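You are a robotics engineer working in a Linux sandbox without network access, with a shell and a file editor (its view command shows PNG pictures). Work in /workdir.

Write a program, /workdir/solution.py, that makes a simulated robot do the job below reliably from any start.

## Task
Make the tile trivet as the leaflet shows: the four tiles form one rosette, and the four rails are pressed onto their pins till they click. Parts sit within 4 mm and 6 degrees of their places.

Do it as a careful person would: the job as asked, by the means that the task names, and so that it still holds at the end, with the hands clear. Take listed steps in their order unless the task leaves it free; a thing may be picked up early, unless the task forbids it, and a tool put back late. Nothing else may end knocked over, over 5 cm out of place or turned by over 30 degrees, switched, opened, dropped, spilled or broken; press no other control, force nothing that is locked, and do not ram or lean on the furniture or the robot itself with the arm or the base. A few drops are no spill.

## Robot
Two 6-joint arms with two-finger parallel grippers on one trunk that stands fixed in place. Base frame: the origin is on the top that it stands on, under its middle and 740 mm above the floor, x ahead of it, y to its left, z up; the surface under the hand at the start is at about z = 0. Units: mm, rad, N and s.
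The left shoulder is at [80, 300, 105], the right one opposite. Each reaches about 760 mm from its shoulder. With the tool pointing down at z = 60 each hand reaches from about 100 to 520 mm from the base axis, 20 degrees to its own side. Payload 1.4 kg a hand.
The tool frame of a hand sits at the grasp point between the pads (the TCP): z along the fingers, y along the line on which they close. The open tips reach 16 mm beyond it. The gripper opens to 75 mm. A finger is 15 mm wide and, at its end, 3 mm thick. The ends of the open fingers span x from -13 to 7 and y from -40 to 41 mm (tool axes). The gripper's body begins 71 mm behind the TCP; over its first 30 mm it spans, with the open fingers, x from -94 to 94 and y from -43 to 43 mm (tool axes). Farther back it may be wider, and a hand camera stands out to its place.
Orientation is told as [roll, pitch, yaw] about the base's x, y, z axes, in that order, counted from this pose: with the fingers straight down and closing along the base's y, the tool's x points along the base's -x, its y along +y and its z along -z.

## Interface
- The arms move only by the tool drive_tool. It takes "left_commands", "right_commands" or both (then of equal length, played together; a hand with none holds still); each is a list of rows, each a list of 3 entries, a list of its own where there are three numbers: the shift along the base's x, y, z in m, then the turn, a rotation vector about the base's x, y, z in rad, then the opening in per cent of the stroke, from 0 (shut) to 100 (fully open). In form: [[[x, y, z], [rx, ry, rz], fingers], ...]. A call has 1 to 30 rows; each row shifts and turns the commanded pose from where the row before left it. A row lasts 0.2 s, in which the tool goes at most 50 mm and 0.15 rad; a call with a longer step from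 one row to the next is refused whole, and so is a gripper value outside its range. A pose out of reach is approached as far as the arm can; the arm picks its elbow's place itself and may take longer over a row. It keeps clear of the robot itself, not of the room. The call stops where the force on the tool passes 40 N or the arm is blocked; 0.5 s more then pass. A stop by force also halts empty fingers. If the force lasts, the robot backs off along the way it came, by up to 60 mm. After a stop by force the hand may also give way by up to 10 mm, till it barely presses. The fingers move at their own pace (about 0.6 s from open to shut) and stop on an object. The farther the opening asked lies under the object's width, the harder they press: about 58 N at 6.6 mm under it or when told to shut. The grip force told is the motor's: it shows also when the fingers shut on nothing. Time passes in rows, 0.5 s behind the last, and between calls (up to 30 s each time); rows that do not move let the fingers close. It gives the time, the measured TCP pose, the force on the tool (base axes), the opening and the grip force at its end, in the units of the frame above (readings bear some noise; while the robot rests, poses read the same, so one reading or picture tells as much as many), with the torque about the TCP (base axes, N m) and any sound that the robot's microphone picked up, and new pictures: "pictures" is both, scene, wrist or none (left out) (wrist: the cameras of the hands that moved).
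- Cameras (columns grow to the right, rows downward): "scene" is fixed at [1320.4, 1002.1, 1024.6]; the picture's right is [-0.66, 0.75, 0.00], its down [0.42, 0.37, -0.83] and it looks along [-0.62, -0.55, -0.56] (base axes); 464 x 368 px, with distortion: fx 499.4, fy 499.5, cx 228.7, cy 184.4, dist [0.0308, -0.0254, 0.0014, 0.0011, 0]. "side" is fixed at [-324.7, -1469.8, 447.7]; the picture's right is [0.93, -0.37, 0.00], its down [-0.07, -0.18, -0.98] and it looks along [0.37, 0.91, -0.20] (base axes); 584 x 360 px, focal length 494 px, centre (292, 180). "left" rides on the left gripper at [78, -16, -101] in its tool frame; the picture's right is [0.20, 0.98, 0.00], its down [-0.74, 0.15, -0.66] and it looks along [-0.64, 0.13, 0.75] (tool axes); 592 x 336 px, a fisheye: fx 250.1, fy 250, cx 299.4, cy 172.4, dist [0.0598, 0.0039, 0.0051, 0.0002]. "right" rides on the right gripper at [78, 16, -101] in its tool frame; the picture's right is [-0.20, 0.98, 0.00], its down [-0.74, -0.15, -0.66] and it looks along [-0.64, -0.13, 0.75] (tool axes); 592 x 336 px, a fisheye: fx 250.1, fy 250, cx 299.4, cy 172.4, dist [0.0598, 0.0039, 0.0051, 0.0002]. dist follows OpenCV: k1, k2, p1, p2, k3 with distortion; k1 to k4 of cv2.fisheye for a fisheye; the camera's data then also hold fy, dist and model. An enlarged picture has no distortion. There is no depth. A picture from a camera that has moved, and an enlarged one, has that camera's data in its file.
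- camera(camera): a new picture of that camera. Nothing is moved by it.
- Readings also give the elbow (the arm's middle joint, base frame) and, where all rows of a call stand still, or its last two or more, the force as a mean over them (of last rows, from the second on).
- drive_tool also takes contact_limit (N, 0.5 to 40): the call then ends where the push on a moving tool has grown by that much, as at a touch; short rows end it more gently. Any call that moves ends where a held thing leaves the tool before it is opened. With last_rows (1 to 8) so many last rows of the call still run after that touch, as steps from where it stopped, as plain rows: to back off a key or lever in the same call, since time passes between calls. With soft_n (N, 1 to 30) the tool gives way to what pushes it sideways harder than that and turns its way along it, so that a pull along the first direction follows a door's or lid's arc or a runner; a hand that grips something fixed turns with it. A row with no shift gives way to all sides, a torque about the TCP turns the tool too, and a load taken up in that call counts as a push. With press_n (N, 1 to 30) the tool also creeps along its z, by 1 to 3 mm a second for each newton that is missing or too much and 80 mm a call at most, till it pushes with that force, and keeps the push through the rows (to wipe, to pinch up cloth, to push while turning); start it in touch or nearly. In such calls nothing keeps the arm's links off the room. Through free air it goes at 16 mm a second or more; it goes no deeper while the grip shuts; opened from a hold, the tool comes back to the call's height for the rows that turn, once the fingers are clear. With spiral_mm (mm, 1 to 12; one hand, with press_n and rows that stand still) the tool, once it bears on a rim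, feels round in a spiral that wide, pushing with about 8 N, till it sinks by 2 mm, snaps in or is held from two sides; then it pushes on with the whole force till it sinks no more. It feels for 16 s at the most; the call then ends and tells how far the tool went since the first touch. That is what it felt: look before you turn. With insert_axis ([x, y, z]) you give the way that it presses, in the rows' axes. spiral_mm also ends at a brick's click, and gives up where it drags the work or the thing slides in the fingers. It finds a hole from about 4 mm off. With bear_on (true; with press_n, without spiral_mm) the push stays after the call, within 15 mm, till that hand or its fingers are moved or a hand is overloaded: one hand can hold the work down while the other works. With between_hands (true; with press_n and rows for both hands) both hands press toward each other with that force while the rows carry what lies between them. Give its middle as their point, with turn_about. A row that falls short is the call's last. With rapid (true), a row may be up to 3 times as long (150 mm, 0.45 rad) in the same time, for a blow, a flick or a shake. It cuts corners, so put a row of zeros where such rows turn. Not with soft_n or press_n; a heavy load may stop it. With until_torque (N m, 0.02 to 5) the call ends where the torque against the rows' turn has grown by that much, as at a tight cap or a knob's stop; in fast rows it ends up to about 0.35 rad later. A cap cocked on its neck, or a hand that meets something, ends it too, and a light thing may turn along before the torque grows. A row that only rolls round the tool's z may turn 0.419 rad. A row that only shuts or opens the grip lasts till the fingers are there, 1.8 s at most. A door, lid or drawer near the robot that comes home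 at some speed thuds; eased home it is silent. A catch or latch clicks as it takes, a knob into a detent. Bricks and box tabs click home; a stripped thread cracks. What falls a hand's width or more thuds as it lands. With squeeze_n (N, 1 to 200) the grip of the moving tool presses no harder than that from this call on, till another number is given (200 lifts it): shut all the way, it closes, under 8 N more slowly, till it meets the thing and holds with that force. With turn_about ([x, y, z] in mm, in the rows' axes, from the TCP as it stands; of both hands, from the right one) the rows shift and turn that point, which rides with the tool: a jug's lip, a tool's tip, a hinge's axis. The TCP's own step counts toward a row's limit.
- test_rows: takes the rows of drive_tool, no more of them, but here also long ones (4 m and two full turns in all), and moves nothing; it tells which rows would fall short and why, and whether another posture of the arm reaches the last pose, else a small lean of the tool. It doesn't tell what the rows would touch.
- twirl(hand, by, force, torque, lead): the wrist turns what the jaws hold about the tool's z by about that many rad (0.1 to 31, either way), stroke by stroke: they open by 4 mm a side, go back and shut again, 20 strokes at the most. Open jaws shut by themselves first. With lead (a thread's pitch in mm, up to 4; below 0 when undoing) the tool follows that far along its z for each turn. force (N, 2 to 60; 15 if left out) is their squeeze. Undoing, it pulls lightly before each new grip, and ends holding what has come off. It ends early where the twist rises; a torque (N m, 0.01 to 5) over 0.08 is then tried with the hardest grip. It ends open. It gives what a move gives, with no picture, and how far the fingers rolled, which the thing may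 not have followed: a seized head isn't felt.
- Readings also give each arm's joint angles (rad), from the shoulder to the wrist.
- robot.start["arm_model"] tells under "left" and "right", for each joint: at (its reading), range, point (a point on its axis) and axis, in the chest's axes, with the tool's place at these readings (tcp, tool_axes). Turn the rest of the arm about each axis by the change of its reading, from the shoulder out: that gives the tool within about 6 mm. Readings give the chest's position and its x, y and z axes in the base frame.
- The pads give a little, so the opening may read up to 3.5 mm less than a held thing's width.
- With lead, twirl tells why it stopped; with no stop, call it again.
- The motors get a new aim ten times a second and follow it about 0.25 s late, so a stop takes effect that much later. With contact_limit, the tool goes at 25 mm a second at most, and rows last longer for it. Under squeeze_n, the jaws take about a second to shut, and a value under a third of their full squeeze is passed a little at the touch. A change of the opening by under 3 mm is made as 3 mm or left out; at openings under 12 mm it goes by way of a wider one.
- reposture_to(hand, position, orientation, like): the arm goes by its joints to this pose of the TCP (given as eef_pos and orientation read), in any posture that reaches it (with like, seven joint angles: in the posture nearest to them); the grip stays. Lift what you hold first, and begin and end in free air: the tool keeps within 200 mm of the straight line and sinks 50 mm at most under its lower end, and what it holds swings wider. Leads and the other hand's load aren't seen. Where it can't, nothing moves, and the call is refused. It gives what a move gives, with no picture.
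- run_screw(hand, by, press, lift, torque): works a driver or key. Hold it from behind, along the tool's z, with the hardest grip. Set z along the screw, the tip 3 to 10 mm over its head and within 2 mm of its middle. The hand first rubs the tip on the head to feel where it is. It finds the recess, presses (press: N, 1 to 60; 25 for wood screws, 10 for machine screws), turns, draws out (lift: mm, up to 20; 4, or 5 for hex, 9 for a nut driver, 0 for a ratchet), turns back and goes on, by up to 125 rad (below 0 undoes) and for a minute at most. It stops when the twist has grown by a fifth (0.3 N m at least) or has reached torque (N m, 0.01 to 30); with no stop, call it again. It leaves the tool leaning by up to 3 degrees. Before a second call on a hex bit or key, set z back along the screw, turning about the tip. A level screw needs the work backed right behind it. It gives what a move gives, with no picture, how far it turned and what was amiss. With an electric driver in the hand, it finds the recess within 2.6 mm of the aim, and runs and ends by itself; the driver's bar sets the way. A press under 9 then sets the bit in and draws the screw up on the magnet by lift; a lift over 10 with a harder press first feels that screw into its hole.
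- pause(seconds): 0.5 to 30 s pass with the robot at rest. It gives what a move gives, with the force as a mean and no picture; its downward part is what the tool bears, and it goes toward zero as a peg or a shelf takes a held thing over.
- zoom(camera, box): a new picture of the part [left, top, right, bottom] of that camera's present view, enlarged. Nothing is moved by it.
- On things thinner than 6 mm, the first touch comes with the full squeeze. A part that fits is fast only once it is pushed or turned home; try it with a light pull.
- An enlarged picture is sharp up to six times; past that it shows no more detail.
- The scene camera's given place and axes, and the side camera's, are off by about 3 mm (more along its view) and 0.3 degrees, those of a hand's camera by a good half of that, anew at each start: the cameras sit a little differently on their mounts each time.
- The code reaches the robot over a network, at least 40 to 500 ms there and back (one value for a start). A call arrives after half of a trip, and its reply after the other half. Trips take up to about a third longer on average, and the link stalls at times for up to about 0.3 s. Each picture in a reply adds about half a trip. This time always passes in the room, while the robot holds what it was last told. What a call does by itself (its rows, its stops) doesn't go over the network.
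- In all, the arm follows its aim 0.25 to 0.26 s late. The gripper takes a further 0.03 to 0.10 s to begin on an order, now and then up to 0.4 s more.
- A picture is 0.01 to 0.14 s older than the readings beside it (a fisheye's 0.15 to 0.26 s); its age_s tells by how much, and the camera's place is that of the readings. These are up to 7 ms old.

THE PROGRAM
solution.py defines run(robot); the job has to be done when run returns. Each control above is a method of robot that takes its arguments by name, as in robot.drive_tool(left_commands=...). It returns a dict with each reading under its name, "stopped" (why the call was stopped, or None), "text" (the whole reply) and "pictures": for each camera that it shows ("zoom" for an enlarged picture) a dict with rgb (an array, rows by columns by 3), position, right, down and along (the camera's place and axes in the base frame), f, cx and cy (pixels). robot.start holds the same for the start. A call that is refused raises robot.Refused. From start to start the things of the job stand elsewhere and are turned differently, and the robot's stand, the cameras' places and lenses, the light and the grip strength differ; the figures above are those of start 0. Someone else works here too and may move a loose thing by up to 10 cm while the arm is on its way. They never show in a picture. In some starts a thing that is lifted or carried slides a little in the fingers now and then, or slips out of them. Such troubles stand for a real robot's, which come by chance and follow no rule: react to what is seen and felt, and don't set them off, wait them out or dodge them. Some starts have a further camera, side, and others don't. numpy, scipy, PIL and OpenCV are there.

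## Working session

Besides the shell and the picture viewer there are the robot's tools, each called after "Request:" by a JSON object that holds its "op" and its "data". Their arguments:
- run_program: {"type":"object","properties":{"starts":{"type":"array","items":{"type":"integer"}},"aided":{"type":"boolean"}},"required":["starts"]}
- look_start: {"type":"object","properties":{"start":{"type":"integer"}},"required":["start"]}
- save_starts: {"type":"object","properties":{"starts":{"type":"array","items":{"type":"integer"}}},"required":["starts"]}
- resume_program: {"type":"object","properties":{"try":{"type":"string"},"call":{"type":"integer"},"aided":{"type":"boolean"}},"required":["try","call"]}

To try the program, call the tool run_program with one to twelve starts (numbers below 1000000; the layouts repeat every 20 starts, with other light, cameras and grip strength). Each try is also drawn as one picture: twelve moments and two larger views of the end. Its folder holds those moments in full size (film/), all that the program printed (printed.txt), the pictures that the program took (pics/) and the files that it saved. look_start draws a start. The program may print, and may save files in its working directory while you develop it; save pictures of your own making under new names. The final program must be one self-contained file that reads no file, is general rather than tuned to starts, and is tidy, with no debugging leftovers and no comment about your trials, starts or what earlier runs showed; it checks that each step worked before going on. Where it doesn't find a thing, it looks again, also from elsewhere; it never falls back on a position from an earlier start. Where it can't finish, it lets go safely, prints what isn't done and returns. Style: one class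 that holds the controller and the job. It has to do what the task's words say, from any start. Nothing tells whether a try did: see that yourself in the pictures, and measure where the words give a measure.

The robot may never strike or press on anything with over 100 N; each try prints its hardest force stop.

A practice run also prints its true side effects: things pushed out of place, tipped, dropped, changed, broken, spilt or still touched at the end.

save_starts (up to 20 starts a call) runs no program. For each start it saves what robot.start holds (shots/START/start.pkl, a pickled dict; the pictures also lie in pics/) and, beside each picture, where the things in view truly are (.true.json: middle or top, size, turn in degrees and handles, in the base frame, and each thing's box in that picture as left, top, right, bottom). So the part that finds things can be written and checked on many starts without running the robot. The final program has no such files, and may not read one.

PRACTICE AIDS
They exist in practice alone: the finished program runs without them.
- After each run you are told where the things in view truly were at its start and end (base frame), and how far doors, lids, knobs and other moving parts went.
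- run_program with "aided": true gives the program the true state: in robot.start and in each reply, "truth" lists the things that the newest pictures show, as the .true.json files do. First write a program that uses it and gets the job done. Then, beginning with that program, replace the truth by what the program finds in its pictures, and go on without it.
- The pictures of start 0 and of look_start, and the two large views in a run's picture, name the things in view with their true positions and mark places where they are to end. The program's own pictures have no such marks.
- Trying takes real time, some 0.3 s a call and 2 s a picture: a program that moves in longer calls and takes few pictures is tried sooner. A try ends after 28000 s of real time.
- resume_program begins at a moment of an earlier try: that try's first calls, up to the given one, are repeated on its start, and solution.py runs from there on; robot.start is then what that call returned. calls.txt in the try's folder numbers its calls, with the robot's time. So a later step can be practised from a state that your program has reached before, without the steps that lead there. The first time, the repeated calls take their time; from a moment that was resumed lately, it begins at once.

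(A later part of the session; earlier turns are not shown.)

```bash
cd /workdir && grep -n "def " solution.py
```

```text
29:def rot(vector):
33:def rotvec(R):
37:def pose(R=None, p=(0, 0, 0)):
44:def flat(x, y, z=0.0, yaw=0.0):
48:def apply(T, points):
52:def yaw_of(T):
56:def twist(T):
61:def untwist(d):
65:def rolled(angle):
69:def row_between(a, b):
74:def raised(T, dz):
78:def cross(a, b):
82:def angle_about(axis, a, b):
86:def turn_about(axis, point, angle):
91:def make_arm(start, hand):
111:def read_pose(reading, hand):
116:def forward(arm, q, joints=6):
124:def inverse(arm, tool):
146:def true_joints(arm, q, errors=None):
155:def correction(arm, q, errors=None):
161:def anchored(arm, errors):
167:def posture(arm, tool):
173:def leeway(arm, q):
178:def pressing(arm, q, force):
186:def station(arm, azimuth, radius, height, lean=0.0, roll=0.0):
205:def edge_point(place, along, across, faces, change, outline=False, weight=1.0):
209:def box_edges(half, step, change=ANY, outline=False, inset=0.3, weights=(1.0, 1.0, 1.0)):
221:def painted(corners, z, change, weight=1.0):
229:def arc(centre, radius, first, last, count):
234:def halved(corners):
239:def make_shape(name, half, rows, period, ends=()):
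256:def tile_shape():
269:def rail_shape(name, length, holes):
277:def base_shape():
291:def sheet_shape(name, half, change, period):
297:def fingertip_edges(gap):
308:def moved_edges(edges, T):
337:def thing(shape, T):
341:def carried(T, things):
345:def outside(box, points):
350:def overlap(a, b):
354:def lies_over(part, other):
359:def rise(part, place):
364:def apart(shape, a, b):
369:def like(T, other):
374:def alike(a, b, within):
379:def quarters(T):
384:def squared(shape, T):
389:def with_top(part, known, plates):
413:def project(view, points):
418:def sample(image, pixels):
423:def make_view(arm, reading, picture):
440:def camera_pose(view, errors=None):
444:def hidden_by(thing, eye, points):
454:def facing(edges, eye):
462:def edge_profiles(view, edges, to_camera, reach):
484:def fit(view, edges, guess, spread, slack, others=()):
518:def best_of(fits, enough):
526:def level_map(view, height, scale, size):
537:def edge_field(view, height, scale, tint):
548:def matches(field, edges, period, count):
571:def fit_base(view, fitted, guess, spread, slack, others=()):
584:def find_base(view, fitted=(), others=()):
597:def landmark(fits, level=False):
608:def agreed(mark, camera):
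615:def calibrate(arms, marks):
619:    def unpack(x):
622:    def misfits(x):
632:def clusters(found):
644:def candidates(views, shapes, height=18, scale=2.5, spread=(8, 8, 8, 0.1, 0.1, 0.1)):
658:def rated(found, views):
669:def select(found, wanted, known, least):
680:def merged(part, found):
686:def find_boards(views, base):
694:def find_leaflet(views):
714:def finger_points(gap, spare):
724:def clearance(points, things):
728:def overhead(arm, tool):
737:def sweep(arm, first, last, stands):
753:def off_body(arm, tool):
762:def strain(arm, tool, points, things):
772:def grips(shape, lie, shifts, depth):
781:def width_of(shape, grip):
785:def backed(grip, distance):
791:def centred(T):
797:def takes(arms, part, lie, things, shifts=(0, 15, -15)):
809:def cheapest(moves):
813:def best_move(moves, goals, things):
825:def free_spots(arms, shape, things):
845:def held_out(arm):
851:def slack_of(tile, place):
870:    def __init__(self, robot):
876:    def things(self):
882:    def joints(self, arm):
885:    def tool(self, arm):
888:    def gap(self, arm):
891:    def send(self, arm, rows, **options):
903:    def drive(self, arm, path, stride=40.0):
919:    def miss(self, arm, goal, lever=40):
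923:    def reach(self, arm, goal, tolerance=1.5, tries=3, stride=12.0):
930:    def travel(self, arm, goal):
945:    def park(self, arm):
949:    def press(self, arm):
961:    def set_gap(self, arm, gap):
967:    def view(self, arm, box):
972:    def measure_mount(self, arm):
982:    def look_round(self, stations):
993:    def take_stock(self, views, heights):
1020:    def survey(self, thorough):
1027:    def inspect(self, arm, part):
1038:    def measure_hold(self, arm, view):
1055:    def watch(self, arm, placed=()):
1069:    def measure(self, arm, part):
1079:    def direct(self, part, place, things):
1089:    def detour(self, moves, place, things, tip=0.0):
1106:    def indirect(self, part, place, things):
1115:    def plan(self, shape, place):
1138:    def grasp(self, arm, part, grip):
1152:    def pick(self, arm, part, grip):
1157:    def hand_over(self, giver, place):
1181:    def release(self, arm, extra):
1189:    def set_down(self, arm, goal, rest):
1196:    def held_pose(self, arm):
1200:    def bring(self, arm, place, tolerance=1.5, tries=1, stride=3.0):
1204:    def align(self, arm, place, tolerance, tries=8):
1217:    def lay_tile(self, arm, place):
1227:    def hang_rail(self, arm, place):
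1246:    def hover(self, arm, spot, height):
1264:    def press_rail(self, arm, rail, place):
1282:    def shove(self, arm, tile, place, axis, allowed, beyond):
1303:    def push_tile(self, arm, tile, place):
1313:    def make_room(self):
1323:    def fetch(self, shape, place):
1342:    def fit_part(self, shape, place):
1361:    def review(self):
1373:    def let_go(self):
1388:    def run(self):
1412:def run(robot):
```

```bash
cd /workdir; sed -n 866,1413p solution.py
```

```text
class TrivetJob:
    """The controller and the job. A step that goes wrong raises RuntimeError and is begun anew after a look round."""

    def __init__(self, robot):
        self.robot, self.reading = robot, robot.start
        self.arms = [make_arm(robot.start, hand) for hand in HANDS]
        self.base, self.fitted, self.loose, self.boards, self.stands = None, [], [], [], []
        self.marks, self.clicked = [], False

    def things(self):
        bare = [thing(BASE, np.eye(4))] + [thing(PIN, flat(x, y, 11)) for x, y in PINS]
        return self.loose + self.boards + self.stands + carried(self.base, bare + self.fitted)

    # ------------------------------------------------------------ moving

    def joints(self, arm):
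        return inverse(arm, read_pose(self.reading, arm.hand))

    def tool(self, arm):
        return correction(arm, self.joints(arm)) @ read_pose(self.reading, arm.hand)

    def gap(self, arm):
        return self.reading[arm.hand + "_finger_gap"]

    def send(self, arm, rows, **options):
        for first in range(0, len(rows), 30):
            commands = [[list(row[:3] / 1000), list(row[3:]), arm.opening] for row in rows[first:first + 30]]
            self.reading = self.robot.drive_tool(**{arm.hand + "_commands": commands}, **options)
            self.clicked |= "snap" in self.reading["text"]
            if self.reading["stopped"]:
                break
        if arm.held and abs(self.gap(arm) + 1.5 - width_of(arm.held.shape, inv(arm.held.pose))) > 4:
            part, arm.held = arm.held, None
            raise RuntimeError("the %s isn't between the fingers as it should be" % part.shape.name)
        return not self.reading["stopped"]

    def drive(self, arm, path, stride=40.0):
        """Lead the tool through the poses; False if something stopped it.

        Joints that go far are sent a little ahead against their friction. A small lag behind the last goal is mostly
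        chance, so only a part of it is made up."""
        last = self.joints(arm)
        lag = np.clip(arm.goal - last, -2 * STICTION, 2 * STICTION)
        rows, aim = [], forward(arm, last + arm.lead + 0.4 * lag) @ arm.tool
        for arm.goal in (posture(arm, T) for T in path):
            arm.lead = np.where(np.abs(arm.goal - last) > 6 * STICTION, np.sign(arm.goal - last) * STICTION, arm.lead)
            T = forward(arm, arm.goal + arm.lead) @ arm.tool
            step = row_between(aim, T)
            count = int(max(norm(step[:3]) / stride, norm(step[3:]) / 0.14)) + 1
            rows, aim, last = rows + [step / count] * count, T, arm.goal
        return self.send(arm, rows)

    def miss(self, arm, goal, lever=40):
        """How far the tool is off a pose, with its turn counted at the end of a lever."""
        return norm(twist(inv(self.tool(arm)) @ goal) * [1, 1, 1, lever, lever, lever])

    def reach(self, arm, goal, tolerance=1.5, tries=3, stride=12.0):
        """Go straight to a pose and make up for what the soft joints leave of the way; gives what is still missing."""
        for _ in range(tries):
            if not self.drive(arm, [goal], stride) or self.miss(arm, goal) < tolerance:
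                break
        return self.miss(arm, goal)

    def travel(self, arm, goal):
        """Up, across and down to the goal, with the other hand out of the way."""
        for other in self.arms:
            if other is not arm and not other.parked and arm.parked:
                self.park(other)
        arm.parked = False
        for _ in range(3):
            if self.tool(arm)[2, 3] < TRAVEL_HEIGHT - 32:
                self.reach(arm, raised(self.tool(arm), 25), 8)
            first, last = overhead(arm, self.tool(arm)), overhead(arm, goal)
            self.drive(arm, [first] + sweep(arm, first, last, self.stands) + [goal])
            if self.miss(arm, goal, 100) < 15:
                return
        raise RuntimeError("the %s hand doesn't get where it is sent" % arm.hand)

    def park(self, arm):
        self.travel(arm, station(arm, *PARK))
        arm.parked = True

    def press(self, arm):
        """Press straight down with the fingertips, ever harder till something clicks, and ease off the same way."""
        poses = [pressing(arm, self.joints(arm), force) for force in range(0, 37, 3)]
        rows, sent = [row_between(a, b) for a, b in zip(poses, poses[1:])], 0
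        for count in (5, 7, 9, 11, 12):
            if not self.send(arm, rows[sent:count] + [np.zeros(6)]):
                return
            sent = count
            if self.clicked:
                break
        self.send(arm, [-row for row in reversed(rows[:sent])])

    def set_gap(self, arm, gap):
        arm.opening = float(np.clip(gap / STROKE * 100, 0, 100))
        self.send(arm, [np.zeros(6)])

    # ------------------------------------------------------------ seeing

    def view(self, arm, box):
        reply = self.robot.zoom(camera=arm.hand, box=box)
        self.clicked |= "snap" in reply["text"]
        return make_view(arm, self.reading, reply["pictures"]["zoom"])

    def measure_mount(self, arm):
        """Find the camera's place on the gripper from how it sees the open fingertips."""
        self.set_gap(arm, STROKE)
        view = self.view(arm, FINGER_BOX)
        view.free[:] = 1
        tool = camera_pose(view) @ inv(arm.mount)
        found = fit(view, fingertip_edges(self.gap(arm)), tool, (3, 3, 3, 1e-4, 1e-4, 1e-4), 7)
        if found.score > 0.5:
            arm.mount = inv(found.to_camera)

    def look_round(self, stations):
        views = []
        for arm in self.arms:
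            for spot in stations:
                self.travel(arm, station(arm, *spot))
                if arm.opening:
                    self.set_gap(arm, 0)
                views.append(self.view(arm, WIDE_BOX))
            self.park(arm)
        return views

    def take_stock(self, views, heights):
        """Find the base, the loose parts with their tops at about these heights, and what else stands there.

        What shows in several pictures also tells how far off the arms' readings are. False if the base isn't found."""
        sights = sorted(filter(None, (find_base(view, self.fitted) for view in views)), key=lambda f: -f.score * f.seen)
        if not sights:
            return False
        best = sights[0].pose
        marks = [landmark([f for f in sights if apart(BASE, like(f.pose, best), best) < 70], level=True)]
        calibrate(self.arms, self.marks + marks)
        wanted = [shape for shape, _ in STEPS[len(self.fitted):]]
        shapes = [shape for shape in (TILE, LONG, SHORT) if any(shape is other for other in wanted)]
        found = [find for height in heights for find in candidates(views, shapes, height)]
        marks += [landmark(group) for group in clusters(found)]
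        calibrate(self.arms, self.marks + marks)
        self.marks = self.marks or marks
        base = agreed(marks[0], camera_pose)[0]
        if self.base is None:  # the tiles are pushed home away from the left arm
            base = base if base[:2, 1] @ (base[:2, 3] - self.arms[0].points[0][:2]) > 0 else base @ HALF_TURN
        elif not self.fitted:
            base = like(base, self.base)
        plate, found = thing(BASE, base), list(rated(found, views))
        self.base, self.boards, self.stands = base, find_boards(views, plate), self.stands or find_leaflet(views)
        self.loose = [with_top(merged(part, found), self.loose, self.boards + [plate])
                      for part in select(found, wanted, [plate] + carried(base, self.fitted), 1.33)]
        return True

    def survey(self, thorough):
        """Look over the table with both hands, and from further places if something is missing."""
        views = self.look_round(SURVEY)
        if thorough or not self.take_stock(views, [18]) or len(self.loose) + len(self.fitted) < len(STEPS):
            if not self.take_stock(views + self.look_round(SEARCH), [18, 31]):
                raise RuntimeError("the base isn't in sight")

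    def inspect(self, arm, part):
        """Measure a loose part from just above it."""
        view = self.view(arm, WORK_BOX)
        spread = (6, 6, 4, 0.08 if part.shape is TILE else 0.02, 0.08, 0.08)
        guesses = (turn_about(Z, part.pose[:3, 3], yaw) @ pose(p=shift) @ part.pose
                   for yaw in (0, 0.1, -0.1) for shift in NEARBY)
        found = best_of((fit(view, part.shape.lone, guess, spread, 8) for guess in guesses), 0.88)
        if found.score < 0.6 or found.seen < 0.35:
            raise RuntimeError("the %s isn't where it was" % part.shape.name)
        part.pose = squared(part.shape, found.pose)

    def measure_hold(self, arm, view):
        """Measure how the part sits between the fingers. Close to the base, other edges crowd its outline;
        so a hold that is known stands for as long as the part's holes or print stay where they were."""
        tool, shape = camera_pose(view) @ inv(arm.mount), arm.held.shape
        marks = shape.edges[shape.edges[:, CHANGE].any(axis=1)]
        if not arm.hold_known or fit(view, marks, tool @ arm.held.pose, (0.1,) * 3 + (0.002,) * 3, 1).score < 0.6:
            held = centred(arm.held.pose)
            turn, middle = pose(held[:3, :3]), tool @ pose(p=held[:3, 3])
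            edges, spread = moved_edges(shape.edges, turn), (4, 0.6, 3, 0.012, 0.08, 0.012)
            guesses = (middle @ pose(rot(pitch * Y), shift * X)
                       for shift in (0, 8, -8, 16, -16) for pitch in (0, 0.15, -0.15, 0.3, -0.3))
            best = best_of((fit(view, edges, guess, spread, 6) for guess in guesses), 0.8)
            if best.score < 0.5:
                raise RuntimeError("the %s has slid in the fingers" % shape.name)
            arm.held.pose, arm.hold_known = inv(tool) @ best.pose @ turn, True
        return thing(shape, tool @ arm.held.pose)

    def watch(self, arm, placed=()):
        """Measure the base and the held part in one picture. Placed are parts on the base that aren't fitted yet."""
        view = self.view(arm, WORK_BOX)
        held = [self.measure_hold(arm, view)] if arm.held else []
        spread, others = (6, 6, 4, 0.02, 0.02, 0.04), held + carried(self.base, placed)
        guesses = (self.base @ pose(p=shift / 2) for shift in NEARBY)
        found = best_of((fit_base(view, self.fitted, guess, spread, 8, others) for guess in guesses), 0.86)
        if found.score < 0.6:
            found = find_base(view, self.fitted, held)
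            if not found:
                raise RuntimeError("the base isn't where it was")
        self.base = found.pose if self.fitted else like(found.pose, self.base)
        return view

    def measure(self, arm, part):
        """Measure a part that lies on the base; its pose counts from the base's."""
        view, spread = self.watch(arm, [part]), (5, 5, 3, 0.03, 0.05, 0.08)
        found = fit(view, part.shape.edges, self.base @ part.pose, spread, 7, carried(self.base, self.fitted))
        if found.score < 0.55:
            raise RuntimeError("the %s isn't on its place" % part.shape.name)
        part.pose = inv(self.base) @ found.pose

    # ------------------------------------------------------------ planning

    def direct(self, part, place, things):
        """The best way to take a part straight to its place."""
        if quarters(part.pose):
            return Record(cost=UNREACHABLE)
        if part.shape is TILE:
            lie, goals = flat(0, 0, 0, yaw_of(place)), [self.base @ LANDING @ place]
        else:
            lie, goals = np.eye(4), [self.base @ raised(place, 8) @ turn for turn in (np.eye(4), HALF_TURN)]
        return best_move(takes(self.arms, part, lie, things), goals, things)

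    def detour(self, moves, place, things, tip=0.0):
        """The best of these moves to a spot from which the part can go on, where it is let go tipped on an edge."""
        if not moves:
            return Record(cost=UNREACHABLE)
        moves, shape, options = sorted(moves, key=lambda move: move.cost)[:24], moves[0].part.shape, []
        tipped = turn_about(X, shape.half * [0, -np.sign(tip), -1], tip)
        for spot, turn in product(free_spots(self.arms, shape, things)[:300], (np.eye(4), HALF_TURN)):
            rest = raised(spot, shape.half[2]) @ turn
            move = best_move(moves, [rest @ tipped], things)
            if move.cost < UNREACHABLE:
                move.rest = rest
                move.cost += DETOUR_COST + min(self.direct(thing(shape, rest), place, things).cost, 60)
                options.append(move)
                if move.cost < DETOUR_COST + moves[0].cost + 0.15 * len(options):
                    break
        return cheapest(options)

    def indirect(self, part, place, things):
        """The best way to change the grip or the hand, to lay a rail flat, or to pick it up for turning it over."""
        things, roll = [other for other in things if other is not part], quarters(part.pose) * np.pi / 2
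        lies = [rolled(roll)] + [flat(0, 0, 0, np.pi / 2)] * (part.shape is TILE)
        moves = [move for lie in lies for move in takes(self.arms, part, lie, things)]
        if quarters(part.pose) == 2:
            return cheapest(moves)
        return self.detour(moves, place, things, np.radians(40) * np.sin(roll))

    def plan(self, shape, place):
        """Choose the part for this place, with the later places in mind, and the way to move it.

        A part that lies on the base or on another part goes first."""
        things, parts = self.things(), [part for part in self.loose if part.shape is shape]
        if not parts:
            raise RuntimeError("no %s is in sight" % shape.name)
        beneath = self.loose + [thing(BASE, self.base)]
        parts = [part for part in parts if any(lies_over(part, other) for other in beneath)] or parts
        places = [place] + [later for other, later in STEPS[len(self.fitted) + 1:] if other is shape]
        moves = [[self.direct(part, goal, things) for goal in places] for part in parts]
        costs = np.array([[min(move.cost, 2 * DETOUR_COST) for move in row] for row in moves])
        rows, columns = linear_sum_assignment(costs - UNREACHABLE * (np.arange(len(places)) == 0))
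        row = rows[columns == 0][0]
        move = moves[row][0]
        if move.cost > DETOUR_COST + 2:
            move = cheapest([move, self.indirect(parts[row], place, things)])
        if move.cost >= UNREACHABLE:
            raise RuntimeError("the %s is out of reach" % shape.name)
        return move

    # ------------------------------------------------------------ handling

    def grasp(self, arm, part, grip):
        self.set_gap(arm, width_of(part.shape, grip) + 14)
        for _ in range(3):
            self.inspect(arm, part)
            if self.miss(arm, part.pose @ backed(grip, HOVER)) < 9:
                break
            self.reach(arm, part.pose @ backed(grip, HOVER), 4)
        self.reach(arm, part.pose @ backed(grip, 12), 2.5, 2)
        if self.reach(arm, part.pose @ grip, 1.5, 4, 5) > 4:
            raise RuntimeError("the fingers don't get down beside the %s" % part.shape.name)
        arm.held, arm.origin = thing(part.shape, centred(inv(self.tool(arm)) @ part.pose)), part.pose
        self.loose = [other for other in self.loose if other is not part]
        self.set_gap(arm, 0)

    def pick(self, arm, part, grip):
        self.travel(arm, part.pose @ backed(grip, HOVER))
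        self.grasp(arm, part, grip)
        self.drive(arm, [part.pose @ backed(grip, 20)], 10)

    def hand_over(self, giver, place):
        """Turn the held rail over: the other hand takes it by its far face. Gives that hand's way to set it down."""
        taker = next(arm for arm in self.arms if arm is not giver)
        self.travel(giver, held_out(giver))
        part, things = thing(giver.held.shape, self.tool(giver) @ giver.held.pose), self.things()
        shifts = apply(inv(giver.held.pose), TIP * Z)[0] + np.array([-30, 30])
        moves = takes([taker], part, np.eye(4), things, shifts)
        for move in moves:
            move.cost += strain(taker, part.pose @ backed(move.grip, HOVER), BODY, things)
        move = self.detour(moves, place, things)
        if move.cost >= UNREACHABLE:
            raise RuntimeError("the %s can't be turned over" % part.shape.name)
        taker.parked = False
        try:
            self.travel(taker, part.pose @ backed(move.grip, HOVER))
            self.grasp(taker, part, move.grip)
            giver.held, taker.origin = None, move.rest
        finally:
            empty = taker if giver.held else giver
            self.set_gap(empty, STROKE / 2)
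            self.reach(empty, self.tool(empty) @ flat(0, 0, -30), 8, 2)
            self.park(empty)
        return move

    def release(self, arm, extra):
        """Open the fingers by so much and draw them back; gives where the part was let go."""
        part, grip = thing(arm.held.shape, self.tool(arm) @ arm.held.pose), inv(arm.held.pose)
        arm.held = None
        self.set_gap(arm, width_of(part.shape, grip) + extra)
        self.reach(arm, part.pose @ backed(grip, 26), 7, 3, 9)
        return part

    def set_down(self, arm, goal, rest):
        """Let the held part go at the goal, from where it settles to its rest."""
        self.travel(arm, raised(goal, 20) @ inv(arm.held.pose))
        if self.reach(arm, goal @ inv(arm.held.pose), 2.0, 2, 6) > 10:
            raise RuntimeError("the %s doesn't get down to where it is to rest" % arm.held.shape.name)
        self.loose.append(thing(self.release(arm, 8).shape, rest))

    def held_pose(self, arm):
        """Where the held part is, counted from the base."""
        return inv(self.base) @ self.tool(arm) @ arm.held.pose

    def bring(self, arm, place, tolerance=1.5, tries=1, stride=3.0):
        """Move the held part to a pose counted from the base."""
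        return self.reach(arm, self.base @ place @ inv(arm.held.pose), tolerance, tries, stride)

    def align(self, arm, place, tolerance, tries=8):
        """Bring the held part over a pose on the base, as the hand's camera sees both, and to about that height."""
        corners, arm.hold_known = arm.held.shape.corners * 0.8, False
        for attempt in range(tries):
            self.watch(arm)
            miss = apply(self.held_pose(arm), corners) - apply(place, corners)
            if norm(miss[:, :2], axis=1).max() < tolerance * (1 + 0.08 * attempt) and np.abs(miss[:, 2]).max() < 3:
                return
            if np.abs(miss[:, :2]).max() > 20:
                self.travel(arm, self.base @ raised(place, 14) @ inv(arm.held.pose))
            else:
                self.bring(arm, place, tolerance, 2, 5.0)

    def lay_tile(self, arm, place):
        """Set the tile down with room for the fingers, and slide it against its neighbour on one side."""
        self.align(arm, pose(p=(3.5, 0, 19)) @ LANDING @ place, 2.0)
        self.bring(arm, pose(p=(3, 0, 2.5)) @ LANDING @ place, 2.0, 3, 4.0)
        self.watch(arm)
        if self.held_pose(arm)[2, 3] > place[2, 3] + 7.5:
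            raise RuntimeError("the tile doesn't get down to the plate")
        self.bring(arm, pose(p=(-1, 0, 0.5)) @ LANDING @ place, 1.2, 3)
        return self.release(arm, 4)

    def hang_rail(self, arm, place):
        """Lower the rail onto its pins, a little away from its neighbours; after a miss, aim against the drift."""
        holes = [(x, 0, 0) for x in np.array([-1, 1]) * arm.held.shape.holes]
        aside = -0.5 * Y * bool(self.fitted)
        drift = np.zeros(3)
        for _ in range(9):
            aim = pose(p=aside - drift) @ place
            self.align(arm, raised(aim, 15.5), 0.9)
            for height in (10, 4.5):
                self.bring(arm, raised(aim, height), stride=2.0)
            self.bring(arm, raised(self.held_pose(arm), place[2, 3] + 4 - self.held_pose(arm)[2, 3]))
            self.watch(arm)
            miss = apply(self.held_pose(arm), holes) - apply(place, holes)
            if self.clicked or (miss[:, 2].max() < 8.3 and np.abs(miss[:, :2]).max() < 2):
                return self.release(arm, 5)
            drift = np.clip(0.7 * drift + 0.4 * (miss.mean(axis=0) - aside), -1, 1) * [1, 1, 0]
            self.bring(arm, raised(self.held_pose(arm), 22 - miss[:, 2].mean()), 3, 3)
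        raise RuntimeError("the %s doesn't go onto its pins" % arm.held.shape.name)

    def hover(self, arm, spot, height):
        """Bring shut fingertips over a spot on the base, flat across its y; gives the arm and its pose on the spot."""
        points, things = np.vstack([finger_points(0, 0.5), BODY]), self.stands + self.loose
        options = [(cost + strain(other, self.base @ spot @ grip, points, things) + 4 * (other is not arm)
                    + self.miss(other, self.base @ spot @ grip, 100) / 300, other, grip)
                   for other in self.arms for grip, cost in grips(Record(half=np.zeros(3)), np.eye(4), [0], 0)]
        cost, arm, grip = min(options, key=lambda option: option[0])
        if cost >= UNREACHABLE:
            raise RuntimeError("the base is out of reach")
        goal = self.base @ raised(spot, height) @ grip
        if self.miss(arm, goal, 100) < 70:
            self.drive(arm, [goal], 20)
        else:
            self.travel(arm, goal)
        if arm.opening:
            self.set_gap(arm, 0)
        return arm, grip

    def press_rail(self, arm, rail, place):
        """Press the rail home with the fingertips till it clicks, in the middle and if need be by each pin."""
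        for along in np.array([0, 0.8, -0.8]) * rail.shape.holes:
            spot, start = place @ flat(along, 0, rail.shape.half[2]), self.tool(arm)
            arm, grip = self.hover(arm, spot, 20)
            if self.miss(arm, start) > 60:
                self.watch(arm, [rail])
            self.reach(arm, self.base @ raised(spot, 7) @ grip, 2.0, 2, 6)
            self.reach(arm, self.base @ spot @ grip, 2.5, 1, 3)
            self.press(arm)
            self.reach(arm, self.base @ raised(spot, 24) @ grip, 6, 3)
            if self.clicked:
                return
        self.measure(arm, rail)
        if alike(rail, thing(rail.shape, place), 6.5):  # down on its pins without a click: it lies upside down
            self.loose.append(thing(rail.shape, self.base @ place @ rolled(np.pi)))
        raise RuntimeError("the %s doesn't click" % rail.shape.name)

    def shove(self, arm, tile, place, axis, allowed, beyond):
        """Push a tile toward the corner along one axis of the base, if it has more slack than allowed; gives the arm.

        The fingers are sent a little beyond the point where the tile is tight."""
        aside = tile.pose[0, 3] - place[0, 3] if axis else -13 * np.sign(place[1, 3])
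        end = flat(*place[:3, 3], 0 if axis else np.pi / 2) @ flat(aside, -TILE.half[1] - 3.7, -1)
        arm, grip = self.hover(arm, end @ flat(0, -slack_of(tile, place)[axis] - 4), 24)
        self.measure(arm, tile)
        if rise(tile, place) > 6.5:
            raise RuntimeError("the tile doesn't lie flat on the plate")
        slack = slack_of(tile, place)[axis]
        start = end @ flat(0, -slack - 4)
        if slack > allowed and self.miss(arm, self.base @ raised(start, 24) @ grip) < 20:
            self.reach(arm, self.base @ raised(start, 11) @ grip, 2.0, 2)
            self.reach(arm, self.base @ start @ grip, 2.0, 2, 5)
            self.reach(arm, self.base @ end @ flat(0, beyond) @ grip, 1.5, 3, 4)
            self.drive(arm, [self.base @ end @ flat(0, -3, height) @ grip for height in (0, 26)], 12)
            tile.pose[axis, 3] = place[axis, 3]
            self.measure(arm, tile)
        return arm

    def push_tile(self, arm, tile, place):
        """Push the tile into the corner, across and along in turn and a bit farther each time, till it is tight."""
        for attempt in range(8):
            axis, allowed = 1 - attempt % 2, 1.2 + 0.1 * attempt
            if not attempt or slack_of(tile, place)[axis] > allowed:
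                arm = self.shove(arm, tile, place, axis, 0.8, 1.7 + 0.25 * attempt)
            if slack_of(tile, place).max() < allowed:
                return
        raise RuntimeError("the tile doesn't go into its place")

    def make_room(self):
        """Before a rail closes the frame, push back the tiles next to its place if they have crept toward it."""
        arm = min(self.arms, key=lambda arm: arm.parked)
        if not any(lies_over(part, thing(BASE, self.base)) for part in self.loose):
            for index, axis in NEIGHBOURS.get(len(self.fitted), []):
                with suppress(RuntimeError):
                    arm = self.shove(arm, self.fitted[index], STEPS[index][1], axis, 1.9, 2.2)

    # ------------------------------------------------------------ the steps

    def fetch(self, shape, place):
        """Put a part roughly in its place; gives the arm that did it and the part."""
        for _ in range(4):
            self.make_room()
            move = self.plan(shape, place)
            arm = move.arm
            arm.tried += [move.part.pose @ move.grip, move.goal @ move.grip]
            self.pick(arm, move.part, move.grip)
            if quarters(move.part.pose) == 2:
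                move = self.hand_over(arm, place)
            if hasattr(move, "rest"):
                self.set_down(move.arm, move.goal, move.rest)
                continue
            place = place if shape is TILE else like(place, inv(self.base) @ move.goal)
            self.travel(arm, self.base @ raised(LANDING @ place if shape is TILE else place, 27) @ inv(arm.held.pose))
            part = self.lay_tile(arm, place) if shape is TILE else self.hang_rail(arm, place)
            return arm, thing(shape, inv(self.base) @ part.pose)
        raise RuntimeError("the %s can't be brought to its place" % shape.name)

    def fit_part(self, shape, place):
        """Do one step of the leaflet, with the part that already lies in its place if there is one."""
        self.clicked = False
        near, within = (pose(p=(3, -5, 0)) @ place, 13) if shape is TILE else (place, 7)
        for index, part in enumerate(carried(inv(self.base), self.loose)):
            if alike(part, thing(shape, near), within) and rise(part, place) < 5.5 and not quarters(part.pose):
                arm = self.arms[0]
                del self.loose[index]
                break
        else:
            arm, part = self.fetch(shape, place)
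        if shape is TILE:
            self.push_tile(arm, part, place)
        else:
            self.press_rail(arm, part, place)
        self.fitted.append(part if shape is TILE else thing(shape, place))
        for arm in self.arms:
            arm.tried = []

    def review(self):
        """Look at the finished trivet; gives the parts that aren't seen in their places."""
        arm, _ = self.hover(self.arms[0], flat(0, 0, 18.5), 60)
        view, parts, amiss = self.watch(arm), carried(self.base, self.fitted), []
        for part, (shape, place) in zip(parts, STEPS):
            others = [other for other in parts if other is not part]
            found = fit(view, shape.edges, part.pose, (3, 3, 1, 0.01, 0.01, 0.05), 5, others)
            astray = shape is TILE and norm((inv(self.base) @ found.pose - CENTRING @ place)[:2, 3]) > 4
            if found.seen > 0.3 and (found.score < 0.4 or astray):
                amiss.append(shape.name)
        return amiss

    def let_go(self):
        """Put back what a hand holds, and take both hands away."""
        for arm in self.arms:
            if arm.held:
                with suppress(RuntimeError):
                    self.set_down(arm, raised(arm.origin, 1), arm.origin)
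            if arm.held:  # the way back is barred
                self.reach(arm, raised(self.tool(arm), 2 * TIP - self.tool(arm)[2, 3]), 5)
                self.release(arm, 8)
            elif self.gap(arm) > 3 and not arm.opening:
                self.set_gap(arm, self.gap(arm) + 8)
        for arm in self.arms:
            if not arm.parked:
                self.park(arm)

    def run(self):
        troubles, setbacks, amiss = (RuntimeError, ValueError, self.robot.Refused), 0, None
        for arm in self.arms:
            with suppress(*troubles):
                self.park(arm)
                self.measure_mount(arm)
        while amiss is None and setbacks < 12:
            try:
                self.let_go()
                self.survey(thorough=setbacks > 1)
                for step in STEPS[len(self.fitted):]:
                    self.fit_part(*step)
                    setbacks = 0
                amiss = self.review()
            except troubles as trouble:
                print("Setback:", trouble)
                setbacks += 1
        for _ in range(2):
            with suppress(*troubles):
                self.let_go()
        missing = [shape.name for shape, _ in STEPS[len(self.fitted):]] + (amiss or [])
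        print("Not done, not in place: " + ", ".join(missing) if missing else "The trivet is assembled.")


def run(robot):
    TrivetJob(robot).run()
```

```bash
cd /workdir && python3 - <<'E'
import glob,os,cv2,numpy as np
d='runs/042_start1035'
fs=sorted(glob.glob(d+'/pics/*_zoom.png'),key=lambda f:int(os.path.basename(f).split('_')[0]))
print(len(fs))
idx=list(range(52,56))+list(range(67,82))+list(range(93,108))+list(range(119,145))
ims=[]
for i in idx:
    if i>=len(fs): break
    im=cv2.resize(cv2.imread(fs[i]),(158,158),interpolation=cv2.INTER_AREA)
    cv2.putText(im,'#%d c%s'%(i+1,os.path.basename(fs[i]).split('_')[0]),(3,14),0,.45,(0,0,255),2); ims.append(im)
while len(ims)%10: ims.append(np.zeros_like(ims[0]))
cv2.imwrite('v/a.png',np.vstack([np.hstack(ims[i:i+10]) for i in range(0,len(ims),10)]))
E
```

```text
153
```

View /workdir/v/a.png

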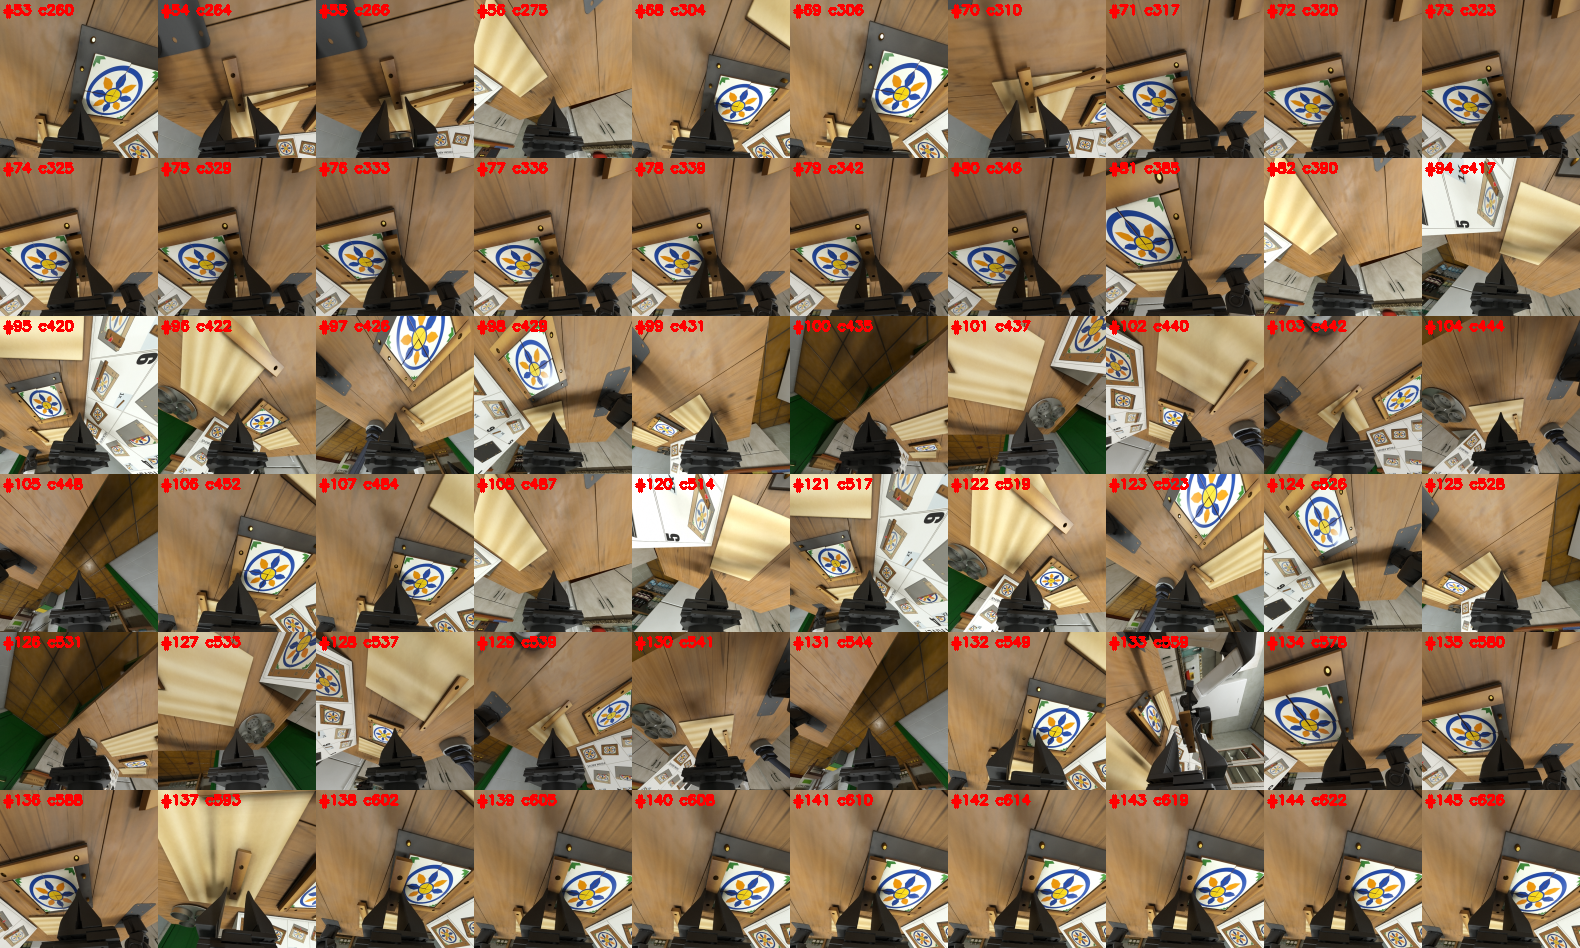

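```bash
cd /workdir && cmp solution.py runs/042_start1035/solution.py && cmp solution.py runs/041_start1020/solution.py && echo "tested file = final file"; grep -n -E "open\(|pickle|imwrite|imread|truth|np\.(save|load)|TODO|debug" solution.py; grep -n -E "^(import|from|class) |print\(" solution.py
```

```text
tested file = final file
2:from contextlib import suppress
3:from itertools import product
4:from types import SimpleNamespace as Record
6:import cv2
7:import numpy as np
8:from scipy.optimize import least_squares, linear_sum_assignment
9:from scipy.spatial.transform import Rotation
867:class TrivetJob:
1403:                print("Setback:", trouble)
1409:        print("Not done, not in place: " + ", ".join(missing) if missing else "The trivet is assembled.")
```

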